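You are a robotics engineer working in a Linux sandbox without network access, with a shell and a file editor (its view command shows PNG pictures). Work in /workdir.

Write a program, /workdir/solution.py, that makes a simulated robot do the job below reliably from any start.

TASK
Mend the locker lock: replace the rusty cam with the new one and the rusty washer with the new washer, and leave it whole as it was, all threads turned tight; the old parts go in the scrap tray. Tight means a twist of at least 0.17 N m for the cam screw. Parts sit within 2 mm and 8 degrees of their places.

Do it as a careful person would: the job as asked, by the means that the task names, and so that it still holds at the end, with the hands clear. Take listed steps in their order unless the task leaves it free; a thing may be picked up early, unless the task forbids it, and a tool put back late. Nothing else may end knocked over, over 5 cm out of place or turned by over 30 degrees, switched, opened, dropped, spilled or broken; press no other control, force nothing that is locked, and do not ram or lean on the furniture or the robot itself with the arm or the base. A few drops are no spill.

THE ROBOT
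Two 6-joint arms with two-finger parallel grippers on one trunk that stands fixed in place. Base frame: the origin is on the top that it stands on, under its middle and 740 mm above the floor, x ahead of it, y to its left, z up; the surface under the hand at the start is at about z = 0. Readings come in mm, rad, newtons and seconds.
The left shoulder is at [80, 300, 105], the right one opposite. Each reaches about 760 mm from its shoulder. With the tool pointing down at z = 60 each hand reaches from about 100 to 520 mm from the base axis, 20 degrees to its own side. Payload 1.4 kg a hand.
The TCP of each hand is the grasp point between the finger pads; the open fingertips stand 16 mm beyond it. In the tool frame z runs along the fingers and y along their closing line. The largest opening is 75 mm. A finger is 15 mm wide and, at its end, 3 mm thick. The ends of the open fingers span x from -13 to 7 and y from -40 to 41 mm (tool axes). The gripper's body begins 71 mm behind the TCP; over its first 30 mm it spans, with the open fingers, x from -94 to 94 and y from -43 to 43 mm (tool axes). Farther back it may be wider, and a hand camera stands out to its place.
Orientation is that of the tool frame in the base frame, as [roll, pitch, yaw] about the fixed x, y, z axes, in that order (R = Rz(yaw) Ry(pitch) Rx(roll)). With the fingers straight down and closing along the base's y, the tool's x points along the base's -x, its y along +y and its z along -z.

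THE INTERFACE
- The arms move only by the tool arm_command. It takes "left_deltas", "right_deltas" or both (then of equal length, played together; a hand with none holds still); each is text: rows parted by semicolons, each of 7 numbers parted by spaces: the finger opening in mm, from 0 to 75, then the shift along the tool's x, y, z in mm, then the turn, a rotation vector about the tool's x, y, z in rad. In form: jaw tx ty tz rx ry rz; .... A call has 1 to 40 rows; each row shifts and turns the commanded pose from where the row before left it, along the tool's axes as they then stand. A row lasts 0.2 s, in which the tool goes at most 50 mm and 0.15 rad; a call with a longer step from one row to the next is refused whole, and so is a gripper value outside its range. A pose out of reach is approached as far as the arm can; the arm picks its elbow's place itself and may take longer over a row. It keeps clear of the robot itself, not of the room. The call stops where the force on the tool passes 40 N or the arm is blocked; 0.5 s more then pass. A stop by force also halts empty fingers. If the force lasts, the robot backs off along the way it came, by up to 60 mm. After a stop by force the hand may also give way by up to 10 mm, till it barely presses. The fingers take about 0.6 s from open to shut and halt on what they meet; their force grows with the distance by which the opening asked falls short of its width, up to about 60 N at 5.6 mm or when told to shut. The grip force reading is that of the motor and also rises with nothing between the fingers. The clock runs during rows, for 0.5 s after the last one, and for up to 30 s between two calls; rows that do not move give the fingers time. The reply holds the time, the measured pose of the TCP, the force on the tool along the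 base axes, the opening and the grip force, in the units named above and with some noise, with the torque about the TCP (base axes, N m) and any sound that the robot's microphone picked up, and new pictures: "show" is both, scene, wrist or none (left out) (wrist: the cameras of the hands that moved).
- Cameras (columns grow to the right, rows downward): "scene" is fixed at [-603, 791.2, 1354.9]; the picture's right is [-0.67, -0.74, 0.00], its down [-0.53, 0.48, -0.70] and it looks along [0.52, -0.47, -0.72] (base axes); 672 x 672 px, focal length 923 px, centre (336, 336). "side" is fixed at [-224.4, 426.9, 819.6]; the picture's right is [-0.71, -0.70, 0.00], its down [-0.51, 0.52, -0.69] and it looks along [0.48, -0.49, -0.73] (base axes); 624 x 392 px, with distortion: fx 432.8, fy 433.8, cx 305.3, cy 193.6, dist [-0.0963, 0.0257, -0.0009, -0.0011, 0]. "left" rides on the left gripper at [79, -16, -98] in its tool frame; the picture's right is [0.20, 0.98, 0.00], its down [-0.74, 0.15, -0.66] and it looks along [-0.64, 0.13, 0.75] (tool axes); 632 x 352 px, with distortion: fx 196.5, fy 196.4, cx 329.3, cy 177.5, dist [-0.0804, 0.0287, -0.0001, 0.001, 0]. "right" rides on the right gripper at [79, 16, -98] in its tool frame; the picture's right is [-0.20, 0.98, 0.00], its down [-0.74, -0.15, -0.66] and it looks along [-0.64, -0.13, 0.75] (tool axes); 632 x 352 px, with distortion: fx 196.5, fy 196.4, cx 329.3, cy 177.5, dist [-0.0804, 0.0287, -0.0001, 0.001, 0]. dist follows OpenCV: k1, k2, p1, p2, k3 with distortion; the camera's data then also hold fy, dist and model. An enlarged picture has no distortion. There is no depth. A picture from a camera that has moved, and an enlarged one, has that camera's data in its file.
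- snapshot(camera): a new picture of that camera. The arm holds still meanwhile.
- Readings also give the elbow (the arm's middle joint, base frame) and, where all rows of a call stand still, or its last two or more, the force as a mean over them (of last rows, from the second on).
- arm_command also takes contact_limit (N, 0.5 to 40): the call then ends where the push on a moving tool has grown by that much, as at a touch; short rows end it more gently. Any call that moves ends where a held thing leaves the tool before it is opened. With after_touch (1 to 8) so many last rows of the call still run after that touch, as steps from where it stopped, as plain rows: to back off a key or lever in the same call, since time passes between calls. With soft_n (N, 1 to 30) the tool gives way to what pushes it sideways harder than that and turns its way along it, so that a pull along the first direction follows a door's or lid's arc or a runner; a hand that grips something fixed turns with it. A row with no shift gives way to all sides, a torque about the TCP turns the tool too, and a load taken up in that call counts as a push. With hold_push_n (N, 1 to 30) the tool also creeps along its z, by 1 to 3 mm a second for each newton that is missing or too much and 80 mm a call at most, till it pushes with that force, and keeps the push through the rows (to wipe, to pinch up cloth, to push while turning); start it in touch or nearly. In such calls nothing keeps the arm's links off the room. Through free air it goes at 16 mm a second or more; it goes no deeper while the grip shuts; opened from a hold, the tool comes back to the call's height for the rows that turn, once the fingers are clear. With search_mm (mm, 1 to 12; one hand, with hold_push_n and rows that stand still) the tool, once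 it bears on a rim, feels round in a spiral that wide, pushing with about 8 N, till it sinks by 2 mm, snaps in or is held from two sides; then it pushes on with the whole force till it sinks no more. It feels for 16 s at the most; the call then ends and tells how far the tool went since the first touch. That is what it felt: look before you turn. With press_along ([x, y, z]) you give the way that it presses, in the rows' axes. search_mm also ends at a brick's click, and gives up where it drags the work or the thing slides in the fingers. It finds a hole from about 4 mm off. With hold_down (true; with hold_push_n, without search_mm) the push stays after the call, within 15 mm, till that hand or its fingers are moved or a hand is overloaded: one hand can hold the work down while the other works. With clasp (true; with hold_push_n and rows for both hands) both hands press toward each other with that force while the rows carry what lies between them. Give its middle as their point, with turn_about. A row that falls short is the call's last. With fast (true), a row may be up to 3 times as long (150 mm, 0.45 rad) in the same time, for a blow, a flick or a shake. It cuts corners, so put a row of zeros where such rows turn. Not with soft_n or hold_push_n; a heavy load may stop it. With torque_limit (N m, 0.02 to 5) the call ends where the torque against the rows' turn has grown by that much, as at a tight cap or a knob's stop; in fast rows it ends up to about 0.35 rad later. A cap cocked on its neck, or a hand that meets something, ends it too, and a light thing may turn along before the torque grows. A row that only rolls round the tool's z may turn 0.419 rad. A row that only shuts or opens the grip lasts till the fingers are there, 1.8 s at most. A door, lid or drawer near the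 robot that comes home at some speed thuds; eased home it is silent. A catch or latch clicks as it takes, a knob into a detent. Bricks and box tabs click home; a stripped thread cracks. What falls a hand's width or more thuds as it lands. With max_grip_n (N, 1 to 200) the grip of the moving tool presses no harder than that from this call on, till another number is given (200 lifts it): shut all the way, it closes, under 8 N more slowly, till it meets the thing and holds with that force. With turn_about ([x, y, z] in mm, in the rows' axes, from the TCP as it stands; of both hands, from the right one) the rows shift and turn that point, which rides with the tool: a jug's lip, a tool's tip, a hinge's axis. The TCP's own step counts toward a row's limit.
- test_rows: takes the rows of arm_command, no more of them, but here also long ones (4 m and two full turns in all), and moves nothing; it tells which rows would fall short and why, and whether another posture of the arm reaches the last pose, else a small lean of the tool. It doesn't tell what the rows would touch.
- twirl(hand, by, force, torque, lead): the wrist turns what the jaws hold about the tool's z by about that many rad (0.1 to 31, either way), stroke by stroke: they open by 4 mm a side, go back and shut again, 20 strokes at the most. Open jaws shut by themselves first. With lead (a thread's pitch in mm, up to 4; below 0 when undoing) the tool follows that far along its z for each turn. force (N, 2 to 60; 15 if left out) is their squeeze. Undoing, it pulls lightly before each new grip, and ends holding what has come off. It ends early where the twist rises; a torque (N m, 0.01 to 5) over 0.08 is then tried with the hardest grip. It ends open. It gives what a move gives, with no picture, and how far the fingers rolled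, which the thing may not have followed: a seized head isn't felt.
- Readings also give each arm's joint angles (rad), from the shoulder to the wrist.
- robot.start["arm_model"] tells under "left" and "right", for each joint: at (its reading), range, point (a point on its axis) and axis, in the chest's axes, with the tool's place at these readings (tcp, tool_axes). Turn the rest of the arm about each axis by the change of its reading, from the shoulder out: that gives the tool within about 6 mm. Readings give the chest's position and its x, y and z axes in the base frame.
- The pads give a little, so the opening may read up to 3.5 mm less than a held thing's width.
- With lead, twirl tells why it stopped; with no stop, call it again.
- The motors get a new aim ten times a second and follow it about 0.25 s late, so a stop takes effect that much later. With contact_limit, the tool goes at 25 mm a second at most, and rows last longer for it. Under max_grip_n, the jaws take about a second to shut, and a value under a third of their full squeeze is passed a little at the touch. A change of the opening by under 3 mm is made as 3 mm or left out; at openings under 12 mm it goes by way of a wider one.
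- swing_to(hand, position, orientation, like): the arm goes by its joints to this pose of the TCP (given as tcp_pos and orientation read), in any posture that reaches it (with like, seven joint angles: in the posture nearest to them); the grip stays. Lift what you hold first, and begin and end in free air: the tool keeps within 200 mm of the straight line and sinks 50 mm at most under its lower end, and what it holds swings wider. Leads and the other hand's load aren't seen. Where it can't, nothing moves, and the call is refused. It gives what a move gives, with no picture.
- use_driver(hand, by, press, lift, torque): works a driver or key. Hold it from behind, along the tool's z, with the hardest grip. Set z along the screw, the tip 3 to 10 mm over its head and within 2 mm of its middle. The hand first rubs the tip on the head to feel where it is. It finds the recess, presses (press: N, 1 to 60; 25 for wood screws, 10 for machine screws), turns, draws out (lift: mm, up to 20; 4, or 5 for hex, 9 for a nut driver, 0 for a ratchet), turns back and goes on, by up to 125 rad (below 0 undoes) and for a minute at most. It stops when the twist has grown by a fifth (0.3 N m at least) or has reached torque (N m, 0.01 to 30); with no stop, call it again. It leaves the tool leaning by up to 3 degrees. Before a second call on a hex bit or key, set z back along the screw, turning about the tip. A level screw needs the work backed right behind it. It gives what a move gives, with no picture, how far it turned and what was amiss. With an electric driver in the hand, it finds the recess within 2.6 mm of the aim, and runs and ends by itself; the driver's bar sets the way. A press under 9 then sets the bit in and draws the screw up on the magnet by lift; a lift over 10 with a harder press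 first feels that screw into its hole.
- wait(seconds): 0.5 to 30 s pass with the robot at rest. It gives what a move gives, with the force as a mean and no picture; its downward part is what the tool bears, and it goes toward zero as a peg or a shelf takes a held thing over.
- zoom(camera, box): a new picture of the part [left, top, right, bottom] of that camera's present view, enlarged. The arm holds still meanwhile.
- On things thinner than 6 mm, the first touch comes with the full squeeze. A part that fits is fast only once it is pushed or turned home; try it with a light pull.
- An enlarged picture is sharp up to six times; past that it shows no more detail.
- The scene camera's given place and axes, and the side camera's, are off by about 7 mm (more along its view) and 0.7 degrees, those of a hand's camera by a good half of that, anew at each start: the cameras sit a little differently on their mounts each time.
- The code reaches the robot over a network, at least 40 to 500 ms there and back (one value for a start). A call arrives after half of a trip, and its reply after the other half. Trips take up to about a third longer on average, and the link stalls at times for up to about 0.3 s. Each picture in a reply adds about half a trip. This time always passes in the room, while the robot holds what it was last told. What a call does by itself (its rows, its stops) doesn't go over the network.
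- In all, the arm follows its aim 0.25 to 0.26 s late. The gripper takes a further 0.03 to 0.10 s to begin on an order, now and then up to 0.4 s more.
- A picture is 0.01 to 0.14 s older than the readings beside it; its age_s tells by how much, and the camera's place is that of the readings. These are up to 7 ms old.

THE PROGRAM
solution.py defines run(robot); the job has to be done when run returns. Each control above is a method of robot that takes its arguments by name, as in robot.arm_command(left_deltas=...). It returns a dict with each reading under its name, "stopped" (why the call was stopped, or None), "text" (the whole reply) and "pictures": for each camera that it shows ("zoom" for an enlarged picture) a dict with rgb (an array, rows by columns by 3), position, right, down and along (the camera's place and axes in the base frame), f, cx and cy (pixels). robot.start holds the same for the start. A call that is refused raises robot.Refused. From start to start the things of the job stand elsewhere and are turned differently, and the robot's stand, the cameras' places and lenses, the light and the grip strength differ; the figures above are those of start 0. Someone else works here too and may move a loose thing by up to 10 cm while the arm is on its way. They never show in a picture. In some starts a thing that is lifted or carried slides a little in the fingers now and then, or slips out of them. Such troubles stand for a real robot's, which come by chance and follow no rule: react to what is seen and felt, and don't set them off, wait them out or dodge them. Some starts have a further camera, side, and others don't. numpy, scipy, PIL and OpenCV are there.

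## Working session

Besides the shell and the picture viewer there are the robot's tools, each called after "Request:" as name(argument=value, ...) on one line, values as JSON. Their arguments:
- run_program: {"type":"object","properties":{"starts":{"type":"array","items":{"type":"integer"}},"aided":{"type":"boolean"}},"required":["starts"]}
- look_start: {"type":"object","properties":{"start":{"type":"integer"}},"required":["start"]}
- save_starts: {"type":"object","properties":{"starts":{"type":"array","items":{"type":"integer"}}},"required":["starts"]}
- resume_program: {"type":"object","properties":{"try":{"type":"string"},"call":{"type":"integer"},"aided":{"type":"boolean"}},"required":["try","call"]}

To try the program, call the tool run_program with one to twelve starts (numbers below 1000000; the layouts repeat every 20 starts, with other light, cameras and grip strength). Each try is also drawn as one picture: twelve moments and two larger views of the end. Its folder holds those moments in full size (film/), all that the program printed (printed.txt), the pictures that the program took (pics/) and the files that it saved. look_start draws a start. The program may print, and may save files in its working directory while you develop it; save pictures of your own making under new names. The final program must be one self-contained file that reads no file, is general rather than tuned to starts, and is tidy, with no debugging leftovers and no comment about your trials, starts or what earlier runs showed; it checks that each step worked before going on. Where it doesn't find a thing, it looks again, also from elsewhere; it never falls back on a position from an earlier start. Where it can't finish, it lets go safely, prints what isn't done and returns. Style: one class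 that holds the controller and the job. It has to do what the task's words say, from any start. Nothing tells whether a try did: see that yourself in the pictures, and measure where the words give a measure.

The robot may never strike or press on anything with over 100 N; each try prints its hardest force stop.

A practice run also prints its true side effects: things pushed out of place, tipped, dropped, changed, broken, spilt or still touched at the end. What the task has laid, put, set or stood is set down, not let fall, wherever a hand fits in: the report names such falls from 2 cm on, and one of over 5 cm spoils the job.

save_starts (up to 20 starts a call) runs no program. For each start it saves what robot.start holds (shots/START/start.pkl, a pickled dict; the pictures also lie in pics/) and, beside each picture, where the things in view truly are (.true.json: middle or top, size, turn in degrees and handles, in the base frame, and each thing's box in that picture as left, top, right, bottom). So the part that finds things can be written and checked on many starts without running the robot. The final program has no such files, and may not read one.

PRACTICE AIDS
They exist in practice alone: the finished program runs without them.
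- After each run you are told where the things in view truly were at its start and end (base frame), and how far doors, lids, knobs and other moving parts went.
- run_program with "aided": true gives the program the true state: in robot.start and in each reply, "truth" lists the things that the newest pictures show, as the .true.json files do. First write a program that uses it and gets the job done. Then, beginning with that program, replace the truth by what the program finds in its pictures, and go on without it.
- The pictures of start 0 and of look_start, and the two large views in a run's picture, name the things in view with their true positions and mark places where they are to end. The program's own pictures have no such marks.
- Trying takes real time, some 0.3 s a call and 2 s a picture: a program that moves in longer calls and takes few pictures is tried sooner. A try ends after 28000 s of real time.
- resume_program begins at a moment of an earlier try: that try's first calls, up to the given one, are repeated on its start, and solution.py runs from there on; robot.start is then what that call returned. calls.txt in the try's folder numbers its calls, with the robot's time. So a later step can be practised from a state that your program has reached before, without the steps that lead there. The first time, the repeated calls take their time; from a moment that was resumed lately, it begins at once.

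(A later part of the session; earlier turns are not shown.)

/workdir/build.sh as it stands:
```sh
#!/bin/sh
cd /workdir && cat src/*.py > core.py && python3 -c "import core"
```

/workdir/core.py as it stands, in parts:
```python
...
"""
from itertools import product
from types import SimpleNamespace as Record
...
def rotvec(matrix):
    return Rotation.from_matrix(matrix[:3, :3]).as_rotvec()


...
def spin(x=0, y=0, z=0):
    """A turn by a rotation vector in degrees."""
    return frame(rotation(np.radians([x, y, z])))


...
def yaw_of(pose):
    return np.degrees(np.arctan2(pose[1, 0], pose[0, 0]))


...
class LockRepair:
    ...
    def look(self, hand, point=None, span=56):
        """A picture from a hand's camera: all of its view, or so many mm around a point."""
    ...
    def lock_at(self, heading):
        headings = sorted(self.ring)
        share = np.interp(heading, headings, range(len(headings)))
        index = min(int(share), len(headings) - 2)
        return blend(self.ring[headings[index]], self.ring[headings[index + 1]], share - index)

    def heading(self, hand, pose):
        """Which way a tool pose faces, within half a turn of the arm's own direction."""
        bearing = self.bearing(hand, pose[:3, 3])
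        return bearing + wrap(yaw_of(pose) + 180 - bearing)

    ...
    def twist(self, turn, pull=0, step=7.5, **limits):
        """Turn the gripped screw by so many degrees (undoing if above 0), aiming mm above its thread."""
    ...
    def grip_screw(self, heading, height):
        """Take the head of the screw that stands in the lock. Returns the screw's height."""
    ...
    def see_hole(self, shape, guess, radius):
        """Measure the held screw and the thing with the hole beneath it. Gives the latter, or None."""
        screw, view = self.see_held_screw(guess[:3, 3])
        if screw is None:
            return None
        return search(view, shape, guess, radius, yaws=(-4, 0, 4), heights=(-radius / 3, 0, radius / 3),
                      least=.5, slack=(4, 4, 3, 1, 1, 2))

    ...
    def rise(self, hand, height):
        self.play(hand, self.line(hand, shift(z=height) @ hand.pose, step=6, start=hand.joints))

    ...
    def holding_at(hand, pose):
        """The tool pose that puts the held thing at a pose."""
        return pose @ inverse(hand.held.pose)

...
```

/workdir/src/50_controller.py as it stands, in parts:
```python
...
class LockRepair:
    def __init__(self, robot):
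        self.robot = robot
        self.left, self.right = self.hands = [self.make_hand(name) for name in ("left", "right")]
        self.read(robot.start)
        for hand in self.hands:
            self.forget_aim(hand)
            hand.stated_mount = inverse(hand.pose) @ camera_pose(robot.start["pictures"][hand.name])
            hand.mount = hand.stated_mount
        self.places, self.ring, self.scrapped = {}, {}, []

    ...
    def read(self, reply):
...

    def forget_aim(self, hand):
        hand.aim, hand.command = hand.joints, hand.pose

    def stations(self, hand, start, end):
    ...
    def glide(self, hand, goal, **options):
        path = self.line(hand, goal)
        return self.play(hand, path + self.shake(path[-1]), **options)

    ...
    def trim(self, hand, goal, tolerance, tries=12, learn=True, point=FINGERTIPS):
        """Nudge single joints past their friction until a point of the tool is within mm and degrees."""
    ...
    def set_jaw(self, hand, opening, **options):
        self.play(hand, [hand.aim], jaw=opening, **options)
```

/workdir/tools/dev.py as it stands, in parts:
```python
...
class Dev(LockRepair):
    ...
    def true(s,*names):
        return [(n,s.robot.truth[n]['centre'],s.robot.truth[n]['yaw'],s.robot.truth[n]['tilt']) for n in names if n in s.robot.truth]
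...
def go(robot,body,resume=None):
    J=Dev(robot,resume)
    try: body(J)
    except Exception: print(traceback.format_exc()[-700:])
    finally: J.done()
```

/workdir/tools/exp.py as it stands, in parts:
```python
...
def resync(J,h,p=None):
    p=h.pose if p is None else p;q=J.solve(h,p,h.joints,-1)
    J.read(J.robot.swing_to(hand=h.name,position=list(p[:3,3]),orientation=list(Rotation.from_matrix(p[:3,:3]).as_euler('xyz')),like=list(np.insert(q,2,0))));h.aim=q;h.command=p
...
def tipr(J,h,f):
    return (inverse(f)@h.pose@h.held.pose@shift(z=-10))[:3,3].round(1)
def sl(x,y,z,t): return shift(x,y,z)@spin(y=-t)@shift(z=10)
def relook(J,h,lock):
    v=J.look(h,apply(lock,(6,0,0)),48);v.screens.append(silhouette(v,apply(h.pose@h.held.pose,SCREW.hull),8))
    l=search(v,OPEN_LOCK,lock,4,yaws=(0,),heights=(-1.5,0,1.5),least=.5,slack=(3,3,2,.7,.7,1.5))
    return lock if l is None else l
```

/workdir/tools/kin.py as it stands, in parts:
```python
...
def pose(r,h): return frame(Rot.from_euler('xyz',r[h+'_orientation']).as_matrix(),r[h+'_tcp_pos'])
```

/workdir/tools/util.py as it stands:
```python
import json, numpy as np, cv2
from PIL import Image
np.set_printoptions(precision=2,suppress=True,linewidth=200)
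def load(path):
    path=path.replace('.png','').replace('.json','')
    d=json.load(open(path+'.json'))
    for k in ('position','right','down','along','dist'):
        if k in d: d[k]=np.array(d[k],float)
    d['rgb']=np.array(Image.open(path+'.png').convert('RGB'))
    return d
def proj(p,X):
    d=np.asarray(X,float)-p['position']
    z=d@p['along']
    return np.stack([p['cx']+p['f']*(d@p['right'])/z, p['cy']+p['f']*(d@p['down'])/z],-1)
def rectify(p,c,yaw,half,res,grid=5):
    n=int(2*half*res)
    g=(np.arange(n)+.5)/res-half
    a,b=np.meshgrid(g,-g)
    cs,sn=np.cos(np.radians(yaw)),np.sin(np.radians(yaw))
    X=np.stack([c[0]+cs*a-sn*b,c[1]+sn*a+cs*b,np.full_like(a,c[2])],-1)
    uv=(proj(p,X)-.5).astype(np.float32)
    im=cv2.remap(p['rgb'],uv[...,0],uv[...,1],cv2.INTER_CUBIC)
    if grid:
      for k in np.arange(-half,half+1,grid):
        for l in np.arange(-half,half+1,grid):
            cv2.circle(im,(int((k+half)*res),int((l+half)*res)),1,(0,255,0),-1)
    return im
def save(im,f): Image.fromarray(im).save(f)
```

```bash
cd /workdir && grep -v "  fit" runs/039_start3/log.txt | cut -c1-190 | head -90
```

```text
299   trim True 2 [ 0.4  3.  -3.5] -> [ 0.1  -0.53 -0.46] [ 0.6 -0.4 -0.4]
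301   trim False 1 [-1.3  0.9 -1.5] -> [ 0.71 -1.71 -1.37] [ 0.7 -0.4 -0.8]
303   trim False 1 [ 0.9 -0.8 -1.1] -> [ 1.23 -1.74 -1.47] [ 1.1 -0.1 -0.9]
305   trim False 1 [ 0.  -0.3 -2.5] -> [ 1.24 -1.48 -0.01] [ 1.5 -0.4 -1.3]
307   trim False 1 [-0.  -0.4 -1.5] -> [ 0.2  -1.4  -1.52] [ 1.4 -0.4 -1.3]
309   trim False 1 [-0.2 -0.4 -1.5] -> [-0.32 -1.22 -1.37] [ 1.4 -0.3 -1.1]
311   trim False 1 [-0.2 -0.4 -1.5] -> [ 0.52 -1.4  -1.49] [ 1.4 -0.3 -1.1]
313   trim False 1 [-0.2 -0.4 -1.5] -> [ 0.67 -1.39 -1.43] [ 1.4 -0.5 -1.1]
315   trim False 1 [-0.2 -0.3 -1.5] -> [ 0.69 -1.47 -1.33] [ 1.6 -0.3 -1.1]
317   trim False 1 [-0.2 -0.3 -1.5] -> [ 0.81 -1.54 -1.48] [ 1.4 -0.4 -1.1]
319   trim False 1 [-0.2 -0.2 -1.5] -> [ 0.47 -1.06 -1.41] [ 1.5 -0.4 -1.1]
321   trim False 1 [-0.2 -0.2 -1.5] -> [ 0.62 -1.25 -1.41] [ 1.6 -0.3 -1.1]
323   trim False 1 [-0.2 -0.2 -1.5] -> [ 0.38 -1.   -1.42] [ 1.4 -0.4 -1.1]
325   trim False 1 [-0.2 -0.2 -1.5] -> [ 0.48 -1.42 -1.41] [ 1.6 -0.3 -1.3]
327   trim False 1 [-0.3 -0.3 -1.5] -> [ 1.33 -2.33 -1.67] [ 1.4 -0.4 -1.4]
327 lower_screw ['.', '.', np.float64(152.68)] ->  w 57.6 9.0 t 574.0
336   trim True 3 [ 0.8  4.1 -3.4] -> [-0.2   0.27  0.49] [ 0.5  0.6 -0.3]
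338   trim False 1 [-0.2  0.7 -0.7] -> [ 1.42 -2.07 -0.51] [ 0.4  0.4 -0.8]
340   trim False 1 [ 0.6 -0.1 -1.9] -> [ 0.39 -1.08 -1.04] [ 0.5  0.4 -1.3]
342   trim False 1 [ 0.4 -0.3 -1.5] -> [ 0.72 -1.55 -1.29] [ 0.5  0.3 -1.5]
344   trim False 1 [ 0.2 -0.3 -1.5] -> [ 0.92 -1.47 -1.08] [ 0.7  0.2 -1.5]
346   trim False 1 [ 0.2 -0.3 -1.5] -> [ 0.86 -1.18  0.53] [ 1.1  0.1 -1.6]
348   trim False 1 [ 0.2 -0.2 -1.5] -> [ 1.14 -1.98  0.11] [ 1.2 -0.  -2.1]
349 lower_screw ['.', '.', np.float64(152.68)] ->  w 57.6 9.0 t 599.4
350   twist -210 {'pull': -9} did -208.1 dz -5.4 w 9.0 [-0.05, -0.03, 0.03] 
355 let_go ['right', 24] ->  w 57.6 23.8 t 611.8
355 start_thread [] ->  w 57.6 23.8 t 611.8
mark caught 355
357   screw height 5.28 [('cam screw', [300.0, -40.0, 63.0], -126.0, 0), ('new cam', [300.0, -29.0, 59.0], -90.0, 0)]
359   trim True 2 [-0.5  5.7 -0.3] -> [-0.37  0.35  0.33] [ 2.5 -0.9  0.6]
360 grip_screw [np.float64(152.68), 5.5] -> 5.283112366076722 w 57.6 9.4 t 622.3
361   twist -210 {'pull': -2, 'torque_limit': 0.1} did -209.0 dz -4.1 w 9.4 [-0.1, 0.03, 0.05] 
364   screw height 4.67 [('cam screw', [300.0, -40.0, 62.0], 26.0, 0), ('new cam', [300.0, -29.0, 59.0], -90.0, 0)]
367   trim True 3 [0.6 5.3 1. ] -> [0.65 0.15 0.39] [ 2.1 -1.7  0.6]
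368 grip_screw [np.float64(152.68), np.float64(4.7)] -> 4.672902325136569 w 57.6 9.0 t 644.6
369   twist -210 {'pull': -2, 'torque_limit': 0.1} did -207.9 dz -4.0 w 9.0 [0.06, -0.09, 0.06] 
372   screw height 4.09 [('cam screw', [300.0, -40.0, 62.0], -178.0, 0), ('new cam', [300.0, -29.0, 59.0], -90.0, 0)]
376   trim True 4 [0.4 5.5 0.7] -> [-0.03  0.21  0.27] [ 2.3 -1.6  0.7]
377 grip_screw [np.float64(152.68), np.float64(4.09)] -> 4.089760502523525 w 57.6 9.0 t 665.7
378   twist -210 {'pull': -2, 'torque_limit': 0.1} did -208.7 dz -4.0 w 9.0 [0.05, -0.04, 0.05] 
381   screw height 3.56 [('cam screw', [300.0, -40.0, 61.0], -33.0, 0), ('new cam', [300.0, -29.0, 59.0], -90.0, 0)]
383   trim True 2 [1.9 5.2 0.3] -> [ 1.02 -0.5   0.1 ] [ 2.3 -1.4  0.5]
384 grip_screw [np.float64(152.68), np.float64(3.51)] -> 3.5643393468182865 w 57.6 9.4 t 687.6
385   twist -210 {'pull': -2, 'torque_limit': 0.1} did -208.4 dz -3.9 w 9.4 [0.02, -0.09, 0.03] 
388   screw height 2.94 [('cam screw', [300.0, -40.0, 61.0], 118.0, 0), ('new cam', [300.0, -29.0, 59.0], -90.0, 0)]
392   trim True 4 [0.8 4.3 0.4] -> [ 0.46 -0.85 -0.03] [ 2.  -1.9  0.2]
393 grip_screw [np.float64(152.68), np.float64(2.98)] -> 2.94028003468339 w 57.6 9.0 t 710.4
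394   twist -210 {'pull': -2, 'torque_limit': 0.1} did -208.7 dz -3.7 w 9.0 [0.09, -0.1, 0.06] 
397   screw height 2.41 [('cam screw', [300.0, -40.0, 60.0], -88.0, 0), ('new cam', [300.0, -29.0, 59.0], -90.0, 0)]
399   trim True 2 [-0.1  6.   0.5] -> [-0.45 -0.52 -0.39] [ 2.1 -1.2  0.7]
400 grip_screw [np.float64(152.68), np.float64(2.36)] -> 2.4081327914346247 w 57.6 9.0 t 728.4
401 STOP stopped in row 28 (right hand): the torque grew by the amount asked; the commanded pose is now the measured on
401   twist -210 {'pull': -2, 'torque_limit': 0.1} did -181.0 dz -4.5 w 9.0 [-0.1, 0.07, -0.06] STOPPED
404   screw height 1.79 [('cam screw', [300.0, -40.0, 59.0], 86.0, 0), ('new cam', [300.0, -29.0, 59.0], -90.0, 0)]
416   trim False 12 [ 0.2  4.2 -0.7] -> [-2.98 -5.84 -1.72] [ 2.  -2.1 -9.7]
420   screw height 1.89 [('cam screw', [300.0, -40.0, 59.0], 104.0, 0), ('new cam', [300.0, -29.0, 59.0], -90.0, 0)]
432   trim False 12 [1.2 4.3 0.8] -> [-0.6  -5.98  0.68] [  2.6  -2.5 -12.4]
433 grip_screw [np.float64(152.68), np.float64(2.41)] -> 1.8875327956097294 w 57.6 9.0 t 776.0
434   twist -210 {'pull': -2, 'torque_limit': 0.1} did -204.5 dz -3.8 w 9.0 [0.04, -0.06, 0.06] 
437   screw height 1.29 [('cam screw', [300.0, -40.0, 59.0], -104.0, 0), ('new cam', [300.0, -29.0, 59.0], -90.0, 0)]
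449   trim False 12 [-3.1  8.   0.5] -> [-2.13 -4.33  0.03] [ 2.4 -2.  -7.9]
450 grip_screw [np.float64(152.68), np.float64(1.3)] -> 1.2934437296209964 w 57.6 9.0 t 805.8
451   twist -210 {'pull': -2, 'torque_limit': 0.1} did -204.6 dz -3.9 w 9.0 [0.07, -0.09, 0.01] 
454   screw height 0.76 [('cam screw', [300.0, -40.0, 58.0], 51.0, 0), ('new cam', [300.0, -29.0, 59.0], -90.0, 0)]
466   trim False 12 [-1.9  5.1 -0.5] -> [-1.46 -5.72 -0.09] [ 2.7 -1.9 -8.8]
467 grip_screw [np.float64(152.68), np.float64(0.71)] -> 0.7596994824213041 w 57.6 8.6 t 835.5
468   twist -210 {'pull': -2, 'torque_limit': 0.1} did -204.5 dz -4.0 w 9.0 [0.05, -0.09, 0.05] 
471   screw height 0.22 [('cam screw', [300.0, -40.0, 58.0], -156.0, 0), ('new cam', [300.0, -29.0, 59.0], -90.0, 0)]
483   trim False 12 [-0.7  6.  -0.9] -> [-1.7  -4.6  -1.03] [ 2.4 -1.5 -8.1]
484 grip_screw [np.float64(152.68), np.float64(0.18)] -> 0.224032901644712 w 57.6 9.0 t 865.0
485   twist -210 {'pull': -2, 'torque_limit': 0.1} did -203.5 dz -4.0 w 9.0 [0.05, 0.01, 0.25] 
488   screw height -0.1 [('cam screw', [300.0, -40.0, 57.0], 72.0, 0), ('new cam', [300.0, -29.0, 58.0], -90.0, 0)]
500   trim False 12 [-3.1  7.5 -1.2] -> [-2.02 -6.03  0.44] [ 2.4 -1.7 -9.6]
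501 grip_screw [np.float64(152.68), 0] -> -0.09547005861600866 w 57.6 9.0 t 894.5
502   twist -210 {'pull': -2, 'torque_limit': 0.1} did -203.9 dz -3.1 w 9.0 [-0.02, 0.08, 0.19] 
505   screw height -0.02 [('cam screw', [300.0, -40.0, 57.0], 59.0, 0), ('new cam', [300.0, -29.0, 58.0], -91.0, 0)]
517   trim False 12 [0.4 5.3 0.6] -> [-1.47 -5.85 -0.06] [ 2.3 -1.9 -9.1]
518 grip_screw [np.float64(152.68), 0] -> -0.02219890178873385 w 57.6 9.0 t 924.4
519   twist -210 {'pull': -2, 'torque_limit': 0.1} did -203.2 dz -3.2 w 9.0 [0.05, 0.02, 0.22] 
522   screw height -0.12 [('cam screw', [300.0, -40.0, 57.0], 56.0, 0), ('new cam', [300.0, -29.0, 58.0], -92.0, 0)]
534   trim False 12 [-1.5  6.3 -0.9] -> [-2.6  -5.62 -0.06] [ 2.4 -1.7 -8.8]
535 grip_screw [np.float64(152.68), 0] -> -0.11595283607469042 w 57.6 9.0 t 954.0
536 STOP stopped in row 25 (right hand): the held thing left the tool; the commanded pose is now the measured one
536   twist -210 {'pull': -2, 'torque_limit': 0.1} did -166.5 dz -6.6 w 0.0 [0.0, -0.07, -0.01] STOPPED
537 screw_in [5.5] ->  w 57.6 24.1 t 961.5
mark snug 537
539   screw height 0.38 [('cam screw', [300.0, -40.0, 57.0], 55.0, 0), ('new cam', [300.0, -29.0, 58.0], -92.0, 0)]
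542   trim True 3 [-0.8  3.   1.7] -> [-0.51 -0.26  0.45] [ 2.  -0.4 -0.1]
543 grip_screw [np.float64(100.18), 0] -> 0.37998541696888566 w 57.6 9.0 t 970.2
545   twist -70 {'pull': -3, 'step': 1.5, 'torque_limit': 0.22} did -66.5 dz -2.4 w 9.0 [0.06, 0.01, 0.24] 
```

```bash
cd /workdir && python3 - <<'E'
p='src/50_controller.py';s=open(p).read()
s=s.replace('''    def forget_aim(self, hand):
        hand.aim, hand.command = hand.joints, hand.pose
''','''    def aim_here(self, hand):
        """Command the pose that the hand has, since a stop leaves the command at an unknown place."""
        hand.aim, hand.command = hand.joints, hand.pose
        angles = Rotation.from_matrix(hand.pose[:3, :3]).as_euler("xyz")
        with suppress(self.robot.Refused):
            self.read(self.robot.swing_to(hand=hand.name, position=hand.pose[:3, 3].tolist(),
                                          orientation=angles.tolist(),
                                          like=np.insert(hand.joints, 2, 0).tolist()))
''').replace("                self.forget_aim(hand)\n                return stopped","                self.aim_here(hand)\n                return stopped")
s=s.replace("            self.forget_aim(hand)\n","            hand.aim, hand.command = hand.joints, hand.pose\n")
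open(p,'w').write(s)
p='src/10_geometry.py';s=open(p).read()
s=s.replace("from itertools","from contextlib import suppress\nfrom itertools");open(p,'w').write(s)
E
./build.sh; grep -n forget_aim core.py
cat > solution.py <<'E'
import sys; sys.path.insert(0,'/workdir/tools')
from exp import *
def body(J):
    h=J.right;J.aim_here(h);R=sorted(J.ring)
    def tw(*a,**k):
        y=J.heading(h,h.pose);r=J.twist(*a,**k)[0];J.look(h,J.lock_at(0)[:3,3]);t=J.robot.truth
        print(a,k,'STOP' if r else '-',round(J.heading(h,h.pose)-y),'screw',t['cam screw']['yaw'],'cam',t['new cam']['yaw'],h.width,J.robot.last['right_ft_torque'][2],J.robot.last['right_grasp_force'])
    J.grip_screw(R[2],0);tw(70,pull=2)
    for l in (.04,.1,.15,.18,.22,.26): tw(-50 if l<.05 else -25,pull=-3,step=1.5,torque_limit=l)
    J.set_jaw(h,24)
    for step in (7.5,4):
        J.grip_screw(R[1],0);tw(130,pull=2);tw(-170,pull=-2,step=step,torque_limit=.1);J.set_jaw(h,24)
    J.grip_screw(R[3],0)
    for l in (.18,.22): tw(-25,pull=-3,step=1.5,torque_limit=l)
    J.set_jaw(h,24);J.rise(h,20)
def run(robot): go(robot,body,'/workdir/runs/039_start3/snug.pkl')
E
```

```text
(no output)
```

Request:
resume_program(try="039_start3", call=537, aided=true)

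```text
start 3: the program ran to its end; ended at 1058 s after 65 calls; force stops 0; side effects: none; picture: runs/040_start3/film.png
truly, at the start (base frame, mm): new washer middle [187.0, 101.0, 2.0], turned -68.0 degrees; new cam middle [268.0, 174.0, 18.0], turned -98.0 degrees; cam screw middle [300.0, -40.0, 57.0], turned -90.0 degrees; rusty cam middle [300.0, -29.0, 58.0], turned -90.0 degrees; rusty washer middle [300.0, -40.0, 55.0], turned -90.0 degrees; scrap tray top [301.0, 326.0, 4.0], turned -69.0 degrees; red scrap tray middle [301.0, 326.0, 15.0], turned -69.0 degrees; leaflet middle [574.0, -256.0, 133.0], turned -97.0 degrees; spares board middle [288.0, 137.0, 10.0], turned -98.0 degrees; cross screwdriver middle [383.0, 75.0, 15.0], turned -89.0 degrees
truly, at the end (base frame, mm): new washer middle [300.0, -40.0, 55.0], turned -3.0 degrees; new cam middle [301.0, -30.0, 58.0], turned -96.0 degrees; cam screw middle [300.0, -40.0, 57.0], turned 64.0 degrees; rusty cam middle [289.0, 347.0, 6.0], turned 11.0 degrees; rusty washer middle [313.0, 305.0, 6.0], turned 1.0 degrees; scrap tray top [301.0, 326.0, 4.0], turned -69.0 degrees; red scrap tray middle [301.0, 326.0, 15.0], turned -69.0 degrees; cross screwdriver middle [383.0, 75.0, 15.0], turned -89.0 degrees; spares board middle [288.0, 137.0, 10.0], turned -98.0 degrees; leaflet middle [574.0, -256.0, 133.0], turned -97.0 degrees
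(70,) {'pull': 2} - 68 screw 130.0 cam -90.0 9.0 -0.06 59.7
(-50,) {'pull': -3, 'step': 1.5, 'torque_limit': 0.04} STOP -44 screw 89.0 cam -91.0 9.0 0.0 60.5
(-25,) {'pull': -3, 'step': 1.5, 'torque_limit': 0.1} - -22 screw 70.0 cam -92.0 9.0 0.26 60.2
(-25,) {'pull': -3, 'step': 1.5, 'torque_limit': 0.15} - -21 screw 60.0 cam -93.0 9.0 0.3 60.2
(-25,) {'pull': -3, 'step': 1.5, 'torque_limit': 0.18} - -23 screw 58.0 cam -93.0 9.0 0.13 59.6
(-25,) {'pull': -3, 'step': 1.5, 'torque_limit': 0.22} - -22 screw 57.0 cam -93.0 9.0 0.26 60.1
(-25,) {'pull': -3, 'step': 1.5, 'torque_limit': 0.26} - -22 screw 56.0 cam -94.0 9.0 0.18 59.8
(130,) {'pull': 2} - 128 screw 178.0 cam -93.0 9.0 -0.01 60.6
(-170,) {'pull': -2, 'step': 7.5, 'torque_limit': 0.1} STOP -103 screw 79.0 cam -93.0 9.0 0.01 59.4
(130,) {'pull': 2} - 128 screw -153.0 cam -93.0 9.4 -0.05 59.0
(-170,) {'pull': -2, 'step': 4, 'torque_limit': 0.1} STOP -130 screw 78.0 cam -94.0 9.4 0.03 60.1
(-25,) {'pull': -3, 'step': 1.5, 'torque_limit': 0.18} - -22 screw 66.0 cam -95.0 9.0 0.24 60.1
(-25,) {'pull': -3, 'step': 1.5, 'torque_limit': 0.22} - -22 screw 64.0 cam -96.0 9.0 0.19 60.1
```

```bash
cd /workdir
cat > solution.py <<'E'
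import sys; sys.path.insert(0,'/workdir/tools')
from exp import *
def body(J):
    h=J.right;H=max(J.ring);lock=J.lock_at(H);at=lambda p:J.holding_at(h,p)
    face=lambda l:l@spin(z=H-yaw_of(l))
    for t in (0,4):
      for off,e in ((.7,0),(-.7,0),(0,.7),(0,-.7),(1.2,0),(-1.2,0)):
        J.glide(h,at(face(lock)@sl(off,e,9,t)))
        lock=J.see_hole(OPEN_LOCK,lock,8);P=h.held.pose@SCREW_TIP
        J.trim(h,at(face(lock)@sl(off,e,3,t)),(.8,.8,1,3),tries=3,point=P);o=[];down=0
        for i in range(12):
            lock=relook(J,h,lock);a=tipr(J,h,face(lock));o.append(a)
            if a[2]<-2 or (down>=4 and a[2]>-.6): break
            r=np.hypot(a[0]-off,a[1]-e);go=down or (r<.5 and a[2]<2.2);down+=bool(go)
            J.trim(h,at(face(lock)@sl(off,e,a[2]-1.5 if go else 1.2,t)),(.25,.25,.6,4),tries=1,point=P,learn=False)
        print(t,(off,e),np.degrees(rotvec(h.held.pose@spin(y=180)))[1].round(0),len(o),*[' '.join(f'{x:.1f}' for x in a)+' |' for a in o[-4:]])
        if a[2]<-1:
            for z in (-1.5,0,1.5): lock=relook(J,h,lock);J.trim(h,at(face(lock)@sl(0,0,z,t)),(.25,.25,.6,4),tries=1,point=P,learn=False)
        if h.width<6: break
def run(robot): go(robot,body,'/workdir/runs/034_start3/above.pkl')
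E
```

```text
(no output)
```

Request:
resume_program(try="034_start3", call=292, aided=true)

```text
start 3: the program ran to its end; ended at 800 s after 279 calls; force stops 0; side effects: rp screw is still touched; picture: runs/041_start3/film.png
truly, at the start (base frame, mm): new washer middle [187.0, 101.0, 2.0], turned -68.0 degrees; new cam middle [268.0, 174.0, 18.0], turned -98.0 degrees; cam screw middle [300.0, -40.0, 57.0], turned -90.0 degrees; rusty cam middle [300.0, -29.0, 58.0], turned -90.0 degrees; rusty washer middle [300.0, -40.0, 55.0], turned -90.0 degrees; scrap tray top [301.0, 326.0, 4.0], turned -69.0 degrees; red scrap tray middle [301.0, 326.0, 15.0], turned -69.0 degrees; leaflet middle [574.0, -256.0, 133.0], turned -97.0 degrees; spares board middle [288.0, 137.0, 10.0], turned -98.0 degrees; cross screwdriver middle [383.0, 75.0, 15.0], turned -89.0 degrees
truly, at the end (base frame, mm): new washer middle [300.0, -40.0, 56.0], turned 0.0 degrees; new cam middle [300.0, -29.0, 59.0], turned -90.0 degrees; cam screw middle [300.0, -40.0, 70.0], turned 82.0 degrees; rusty cam middle [289.0, 347.0, 6.0], turned 11.0 degrees; rusty washer middle [313.0, 305.0, 6.0], turned 1.0 degrees; scrap tray top [301.0, 326.0, 4.0], turned -69.0 degrees; red scrap tray middle [301.0, 326.0, 15.0], turned -69.0 degrees; cross screwdriver middle [383.0, 75.0, 15.0], turned -89.0 degrees; spares board middle [288.0, 137.0, 10.0], turned -98.0 degrees; leaflet middle [574.0, -256.0, 133.0], turned -97.0 degrees
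0 (0.7, 0) 2.0 5 0.6 0.3 0.7 | 0.5 0.1 -1.1 | 0.6 -0.2 -1.2 | 0.5 0.6 -2.8 |
0 (-0.7, 0) 1.0 12 -0.5 -0.3 -1.4 | -0.6 -0.4 -1.4 | -0.5 -0.4 -1.6 | -0.1 -0.4 -2.5 |
0 (0, 0.7) 1.0 7 -0.1 0.9 -0.2 | -0.1 0.7 -0.2 | -0.0 0.5 -0.3 | -0.1 0.5 -0.2 |
0 (0, -0.7) 1.0 3 -1.2 0.6 2.2 | -0.2 -0.5 0.1 | -0.0 -0.5 -2.2 |
0 (1.2, 0) 1.0 7 1.2 0.1 0.4 | 1.1 0.0 -0.4 | 1.0 -0.2 -0.7 | 0.4 -0.0 -2.8 |
0 (-1.2, 0) 1.0 12 -1.0 -0.3 -0.6 | -1.0 -0.3 -0.6 | -0.9 -0.3 -0.7 | -0.9 -0.3 -0.7 |
4 (0.7, 0) 1.0 10 0.8 -0.0 -0.8 | 0.6 -0.1 -2.0 | 0.6 -0.1 -2.0 | 0.9 0.1 -2.3 |
4 (-0.7, 0) 1.0 5 1.4 -0.0 1.3 | -0.3 0.1 1.5 | -0.2 0.0 -1.0 | 1.0 -0.1 -3.2 |
4 (0, 0.7) 8.0 7 0.2 0.7 -0.3 | 0.1 0.4 -0.3 | 0.1 0.4 -0.3 | 0.0 0.3 -0.3 |
4 (0, -0.7) 5.0 7 -0.4 -0.8 2.1 | 0.2 -0.9 2.0 | 0.2 -0.7 0.7 | 1.4 0.3 -2.2 |
4 (1.2, 0) 10.0 9 0.8 -0.0 -1.5 | 0.9 -0.1 -2.0 | 0.3 -0.0 -2.0 | 0.4 -0.0 -2.2 |
4 (-1.2, 0) 14.0 7 -1.4 -0.1 -1.3 | -1.3 -0.1 -1.4 | -1.4 -0.1 -1.4 | 0.3 -0.3 -2.3 |
```

```bash
cd /workdir; sed -n 360,380p runs/039_start3/calls.txt | cut -c1-60; ls -l --time-style=full-iso runs/03[6-9]_start3/solution.py runs/04*/solution.py runs/03[6-9]_start3/calls.txt runs/04*/calls.txt runs/039_start3/*.pkl | awk '{print $7,$9}'
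```

```text
360 622.3 s arm_command
361 632.1 s arm_command
362 633.1 s arm_command
363 639.7 s arm_command
364 639.8 s zoom
365 641.4 s arm_command
366 642.5 s arm_command
367 643.7 s arm_command
368 644.6 s arm_command
369 652.1 s arm_command
370 653.0 s arm_command
371 659.7 s arm_command
372 659.7 s zoom
373 661.2 s arm_command
374 662.4 s arm_command
375 663.5 s arm_command
376 664.7 s arm_command
377 665.7 s arm_command
378 676.3 s arm_command
379 677.2 s arm_command
380 683.9 s arm_command
00:00:00.000000000 runs/036_start3/calls.txt
15:32:50.627450756 runs/036_start3/solution.py
00:00:00.000000000 runs/037_start3/calls.txt
15:39:53.592576694 runs/037_start3/solution.py
00:00:00.000000000 runs/038_start3/calls.txt
15:45:15.000362796 runs/038_start3/solution.py
00:00:00.000000000 runs/039_start3/calls.txt
15:51:22.054902188 runs/039_start3/caught.pkl
15:58:53.937480515 runs/039_start3/fits.pkl
15:58:10.956360508 runs/039_start3/snug.pkl
15:49:31.181524381 runs/039_start3/solution.py
00:00:00.000000000 runs/040_start3/calls.txt
16:00:52.482280778 runs/040_start3/solution.py
00:00:00.000000000 runs/041_start3/calls.txt
16:16:03.291192511 runs/041_start3/solution.py
```

```bash
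cd /workdir && cat tools/data.py | head -40; cat /tmp/plan.py; python3 - <<'E'
import json,glob
for s in range(20):
    T={}
    for f in glob.glob(f'shots/{s}/pics/*.true.json'):
        d=json.load(open(f));d=d if isinstance(d,list) else d.get('things',d)
        for t in d: T[t['name']]=t
    print(s,*[f"{n.split()[-1][:6]}({T[n]['centre'][0]:.0f},{T[n]['centre'][1]:.0f},{T[n]['centre'][2]:.0f};{T[n]['yaw']:.0f})" for n in ('cam screw','spares board','new washer','new cam','red scrap tray','cross screwdriver') if n in T])
E
```

```text
import sys,json,glob,pickle; sys.path[:0]=['/workdir','/workdir/tools']
import numpy as np,cv2
from util import load,save
import core
from core import *
def shots(run='019',starts=range(10)):
    out=[]
    for s in starts:
        d=f'/workdir/runs/{run}_start{s}'
        L=json.load(open(f'/workdir/shots/{s}/pics/000_scene.true.json'))['things']
        for c in ('side','left','right'): L+=json.load(open(f'/workdir/shots/{s}/pics/000_{c}.true.json'))['things']
        truth={t['name']:t for t in L}
        for f,(tag,h,T,w) in zip(sorted(glob.glob(d+'/pics/*zoom.png')),json.load(open(d+'/tags.json'))):
            out.append(Record(start=s,file=f,tag=tag,hand=h,pose=np.array(T),width=w,truth=truth))
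    return out
def vw(f):
    p=load(f);v=make_view(p,camera_pose(p));v.rgb=p['rgb'];return v
def tile(ims,cols,name='pics/a.png',width=None):
    if width: ims=[cv2.resize(i,(width,i.shape[0]*width//i.shape[1]),interpolation=cv2.INTER_AREA) for i in ims]
    H=max(i.shape[0] for i in ims);W=max(i.shape[1] for i in ims);R=-(-len(ims)//cols)
    o=np.zeros((R*H,cols*W,3),np.uint8)
    for k,i in enumerate(ims): o[k//cols*H:k//cols*H+i.shape[0],k%cols*W:k%cols*W+i.shape[1]]=i
    save(o,'/workdir/'+name)
def overlay(v,items,k=2,crop=None):
    im=cv2.resize(v.rgb,None,fx=k,fy=k,interpolation=cv2.INTER_CUBIC)
    for (sh,T),c in zip(items,[(0,255,0),(255,0,255),(0,255,255),(255,255,0)]):
        for x,y in project(v,apply(T,shown_edges(v,sh,T)[:,:3])): cv2.circle(im,(int(x*k),int(y*k)),1,c,-1)
    if crop is not None:
        x,y=(project(v,crop[0])*k).astype(int);r=int(crop[1]*k*v.focal/np.linalg.norm(crop[0]-v.pose[:3,3]))
        im=cv2.resize(np.pad(im,((r,r),(r,r),(0,0)))[max(y,0):y+2*r,max(x,0):x+2*r],(480,480))
    return im
import sys,json,pickle,time; sys.path[:0]=['/workdir','/workdir/tools']
from core import *
for s in range(20):
    L={}
    for c in ('scene','side','left','right'):
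        try:
            for t in json.load(open(f'/workdir/shots/{s}/pics/000_{c}.true.json'))['things']: L[t['name']]=t
        except FileNotFoundError: pass
    J=LockRepair(Record(start=pickle.load(open(f'/workdir/shots/{s}/start.pkl','rb'))))
    P=lambda n,dy,z:shift(*L[n]['centre'][:2],z)@spin(z=L[n]['yaw']+dy)
    lock=shift(*(L['cam screw']['centre'][:2] if 'cam screw' in L else (300,-90)),60)@spin(z=90)
    J.places={'lock':lock,'rusty cam':lock,'rusty washer':lock@shift(z=-3),'tray':P('red scrap tray',0,30),'board':P('spares board',180,8),'new cam':P('new cam',180,19)@shift(-10.5),'new washer':P('new washer',0,L['new washer']['centre'][2]+1.5)}
    o=f'{s:2d}';t=time.time()
    for n in ('rusty cam','rusty washer','new washer','new cam'):
        o+=' | '
        for h in J.hands:
            p=J.plan_grip(h,n,15)
            o+=h.name[0]+(' --------- ' if p is None else f"{p.cost:3.0f} h{wrap(yaw_of(p.grip)+180)%360:3.0f} l{tilt_of(p.grip):2.0f} {'n' if p.opening-p.width<9 else ' '}")
    o+=' drop'
    for h in J.hands:
        p=J.plan_drop(h,15);o+=' -' if p is None else f' {p.cost:.0f}/{tilt_of(p.pose):.0f}'
    print(o,f'{time.time()-t:.0f}s')
0 screw(300,-90,57;-90) board(197,21,10;-114) washer(183,151,2;-78) cam(188,63,18;-114) tray(270,260,15;-98) screwd(338,6,15;-78)
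1 board(210,92,10;-108) washer(225,-40,2;34) cam(197,133,18;-108) tray(379,275,15;-86) screwd(390,47,15;-97)
2 screw(300,-190,57;-90) board(274,-116,10;-104) washer(187,15,2;136) cam(258,-76,18;-104) tray(248,168,15;-59) screwd(385,-96,15;-86)
3 screw(300,-40,57;-90) board(288,137,10;-98) washer(187,101,2;-68) cam(268,174,18;-98) tray(301,326,15;-69) screwd(383,75,15;-89)
4 screw(300,-190,57;-90) board(293,-60,10;-88) washer(191,-63,2;-55) cam(267,-26,18;-88) tray(188,152,15;-64) screwd(429,-93,15;-90)
5 screw(300,-190,57;-90) board(213,-48,10;-62) washer(218,0,10;21) cam(175,-29,18;-62) tray(235,135,15;-110) screwd(371,-60,15;-81)
6 screw(300,-190,57;-90) board(172,-89,10;-60) washer(198,-160,8;-116) cam(133,-71,18;-60) tray(216,159,15;-103) screwd(320,-43,15;-69)
7 screw(300,-90,57;-90) board(160,33,10;-99) washer(89,-18,6;128) cam(141,71,18;-99) tray(304,294,15;-64) screwd(349,16,15;-98)
8 screw(250,-140,57;-90) board(135,-10,10;-108) washer(238,-83,2;-9) cam(122,30,18;-108) tray(359,221,15;-103) screwd(339,24,15;-69)
9 screw(300,-90,57;-90) board(253,107,10;-88) washer(193,-1,2;-106) cam(227,140,18;-88) tray(313,278,15;-55) screwd(369,20,15;-101)
10 screw(300,-40,57;-90) board(280,88,10;-75) washer(173,76,2;71) cam(247,115,18;-75) tray(313,335,15;-60) screwd(420,56,15;-90)
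11 screw(300,-90,57;-90) board(167,-6,10;-72) washer(183,39,10;95) cam(132,19,18;-72) tray(361,274,15;-126) screwd(318,43,15;-90)
12 screw(300,-90,57;-90) board(266,81,10;-97) washer(191,-40,2;-123) cam(245,118,18;-97) tray(268,262,15;-93) screwd(388,86,15;-99)
13 screw(300,-190,57;-90) board(183,-156,10;-127) washer(170,-255,2;65) cam(184,-113,18;-127) tray(174,87,15;-71) screwd(323,-44,15;-86)
14 screw(300,-90,57;-90) board(156,2,10;-108) washer(170,-74,10;100) cam(143,42,18;-108) tray(389,263,15;-109) screwd(269,38,15;-86)
15 screw(300,-190,57;-90) board(256,-9,10;-89) washer(230,-123,2;-147) cam(230,25,18;-89) tray(174,147,15;-93) screwd(406,-85,15;-83)
16 screw(300,-190,57;-90) board(182,-42,10;-108) washer(129,21,2;78) cam(169,-2,18;-108) tray(235,169,15;-108) screwd(397,5,15;-59)
17 screw(300,-40,57;-90) board(232,127,10;-124) washer(289,125,10;-119) cam(230,170,18;-124) tray(410,313,15;-110) screwd(370,115,15;-89)
18 screw(300,-140,57;-90) board(199,12,10;-121) washer(174,-43,10;72) cam(195,55,18;-121) tray(355,243,15;-67) screwd(415,-31,15;-86)
19 screw(300,-90,57;-90) board(223,54,10;-58) washer(194,-96,2;-67) cam(183,70,18;-58) tray(273,267,15;-101) screwd(343,36,15;-94)
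```

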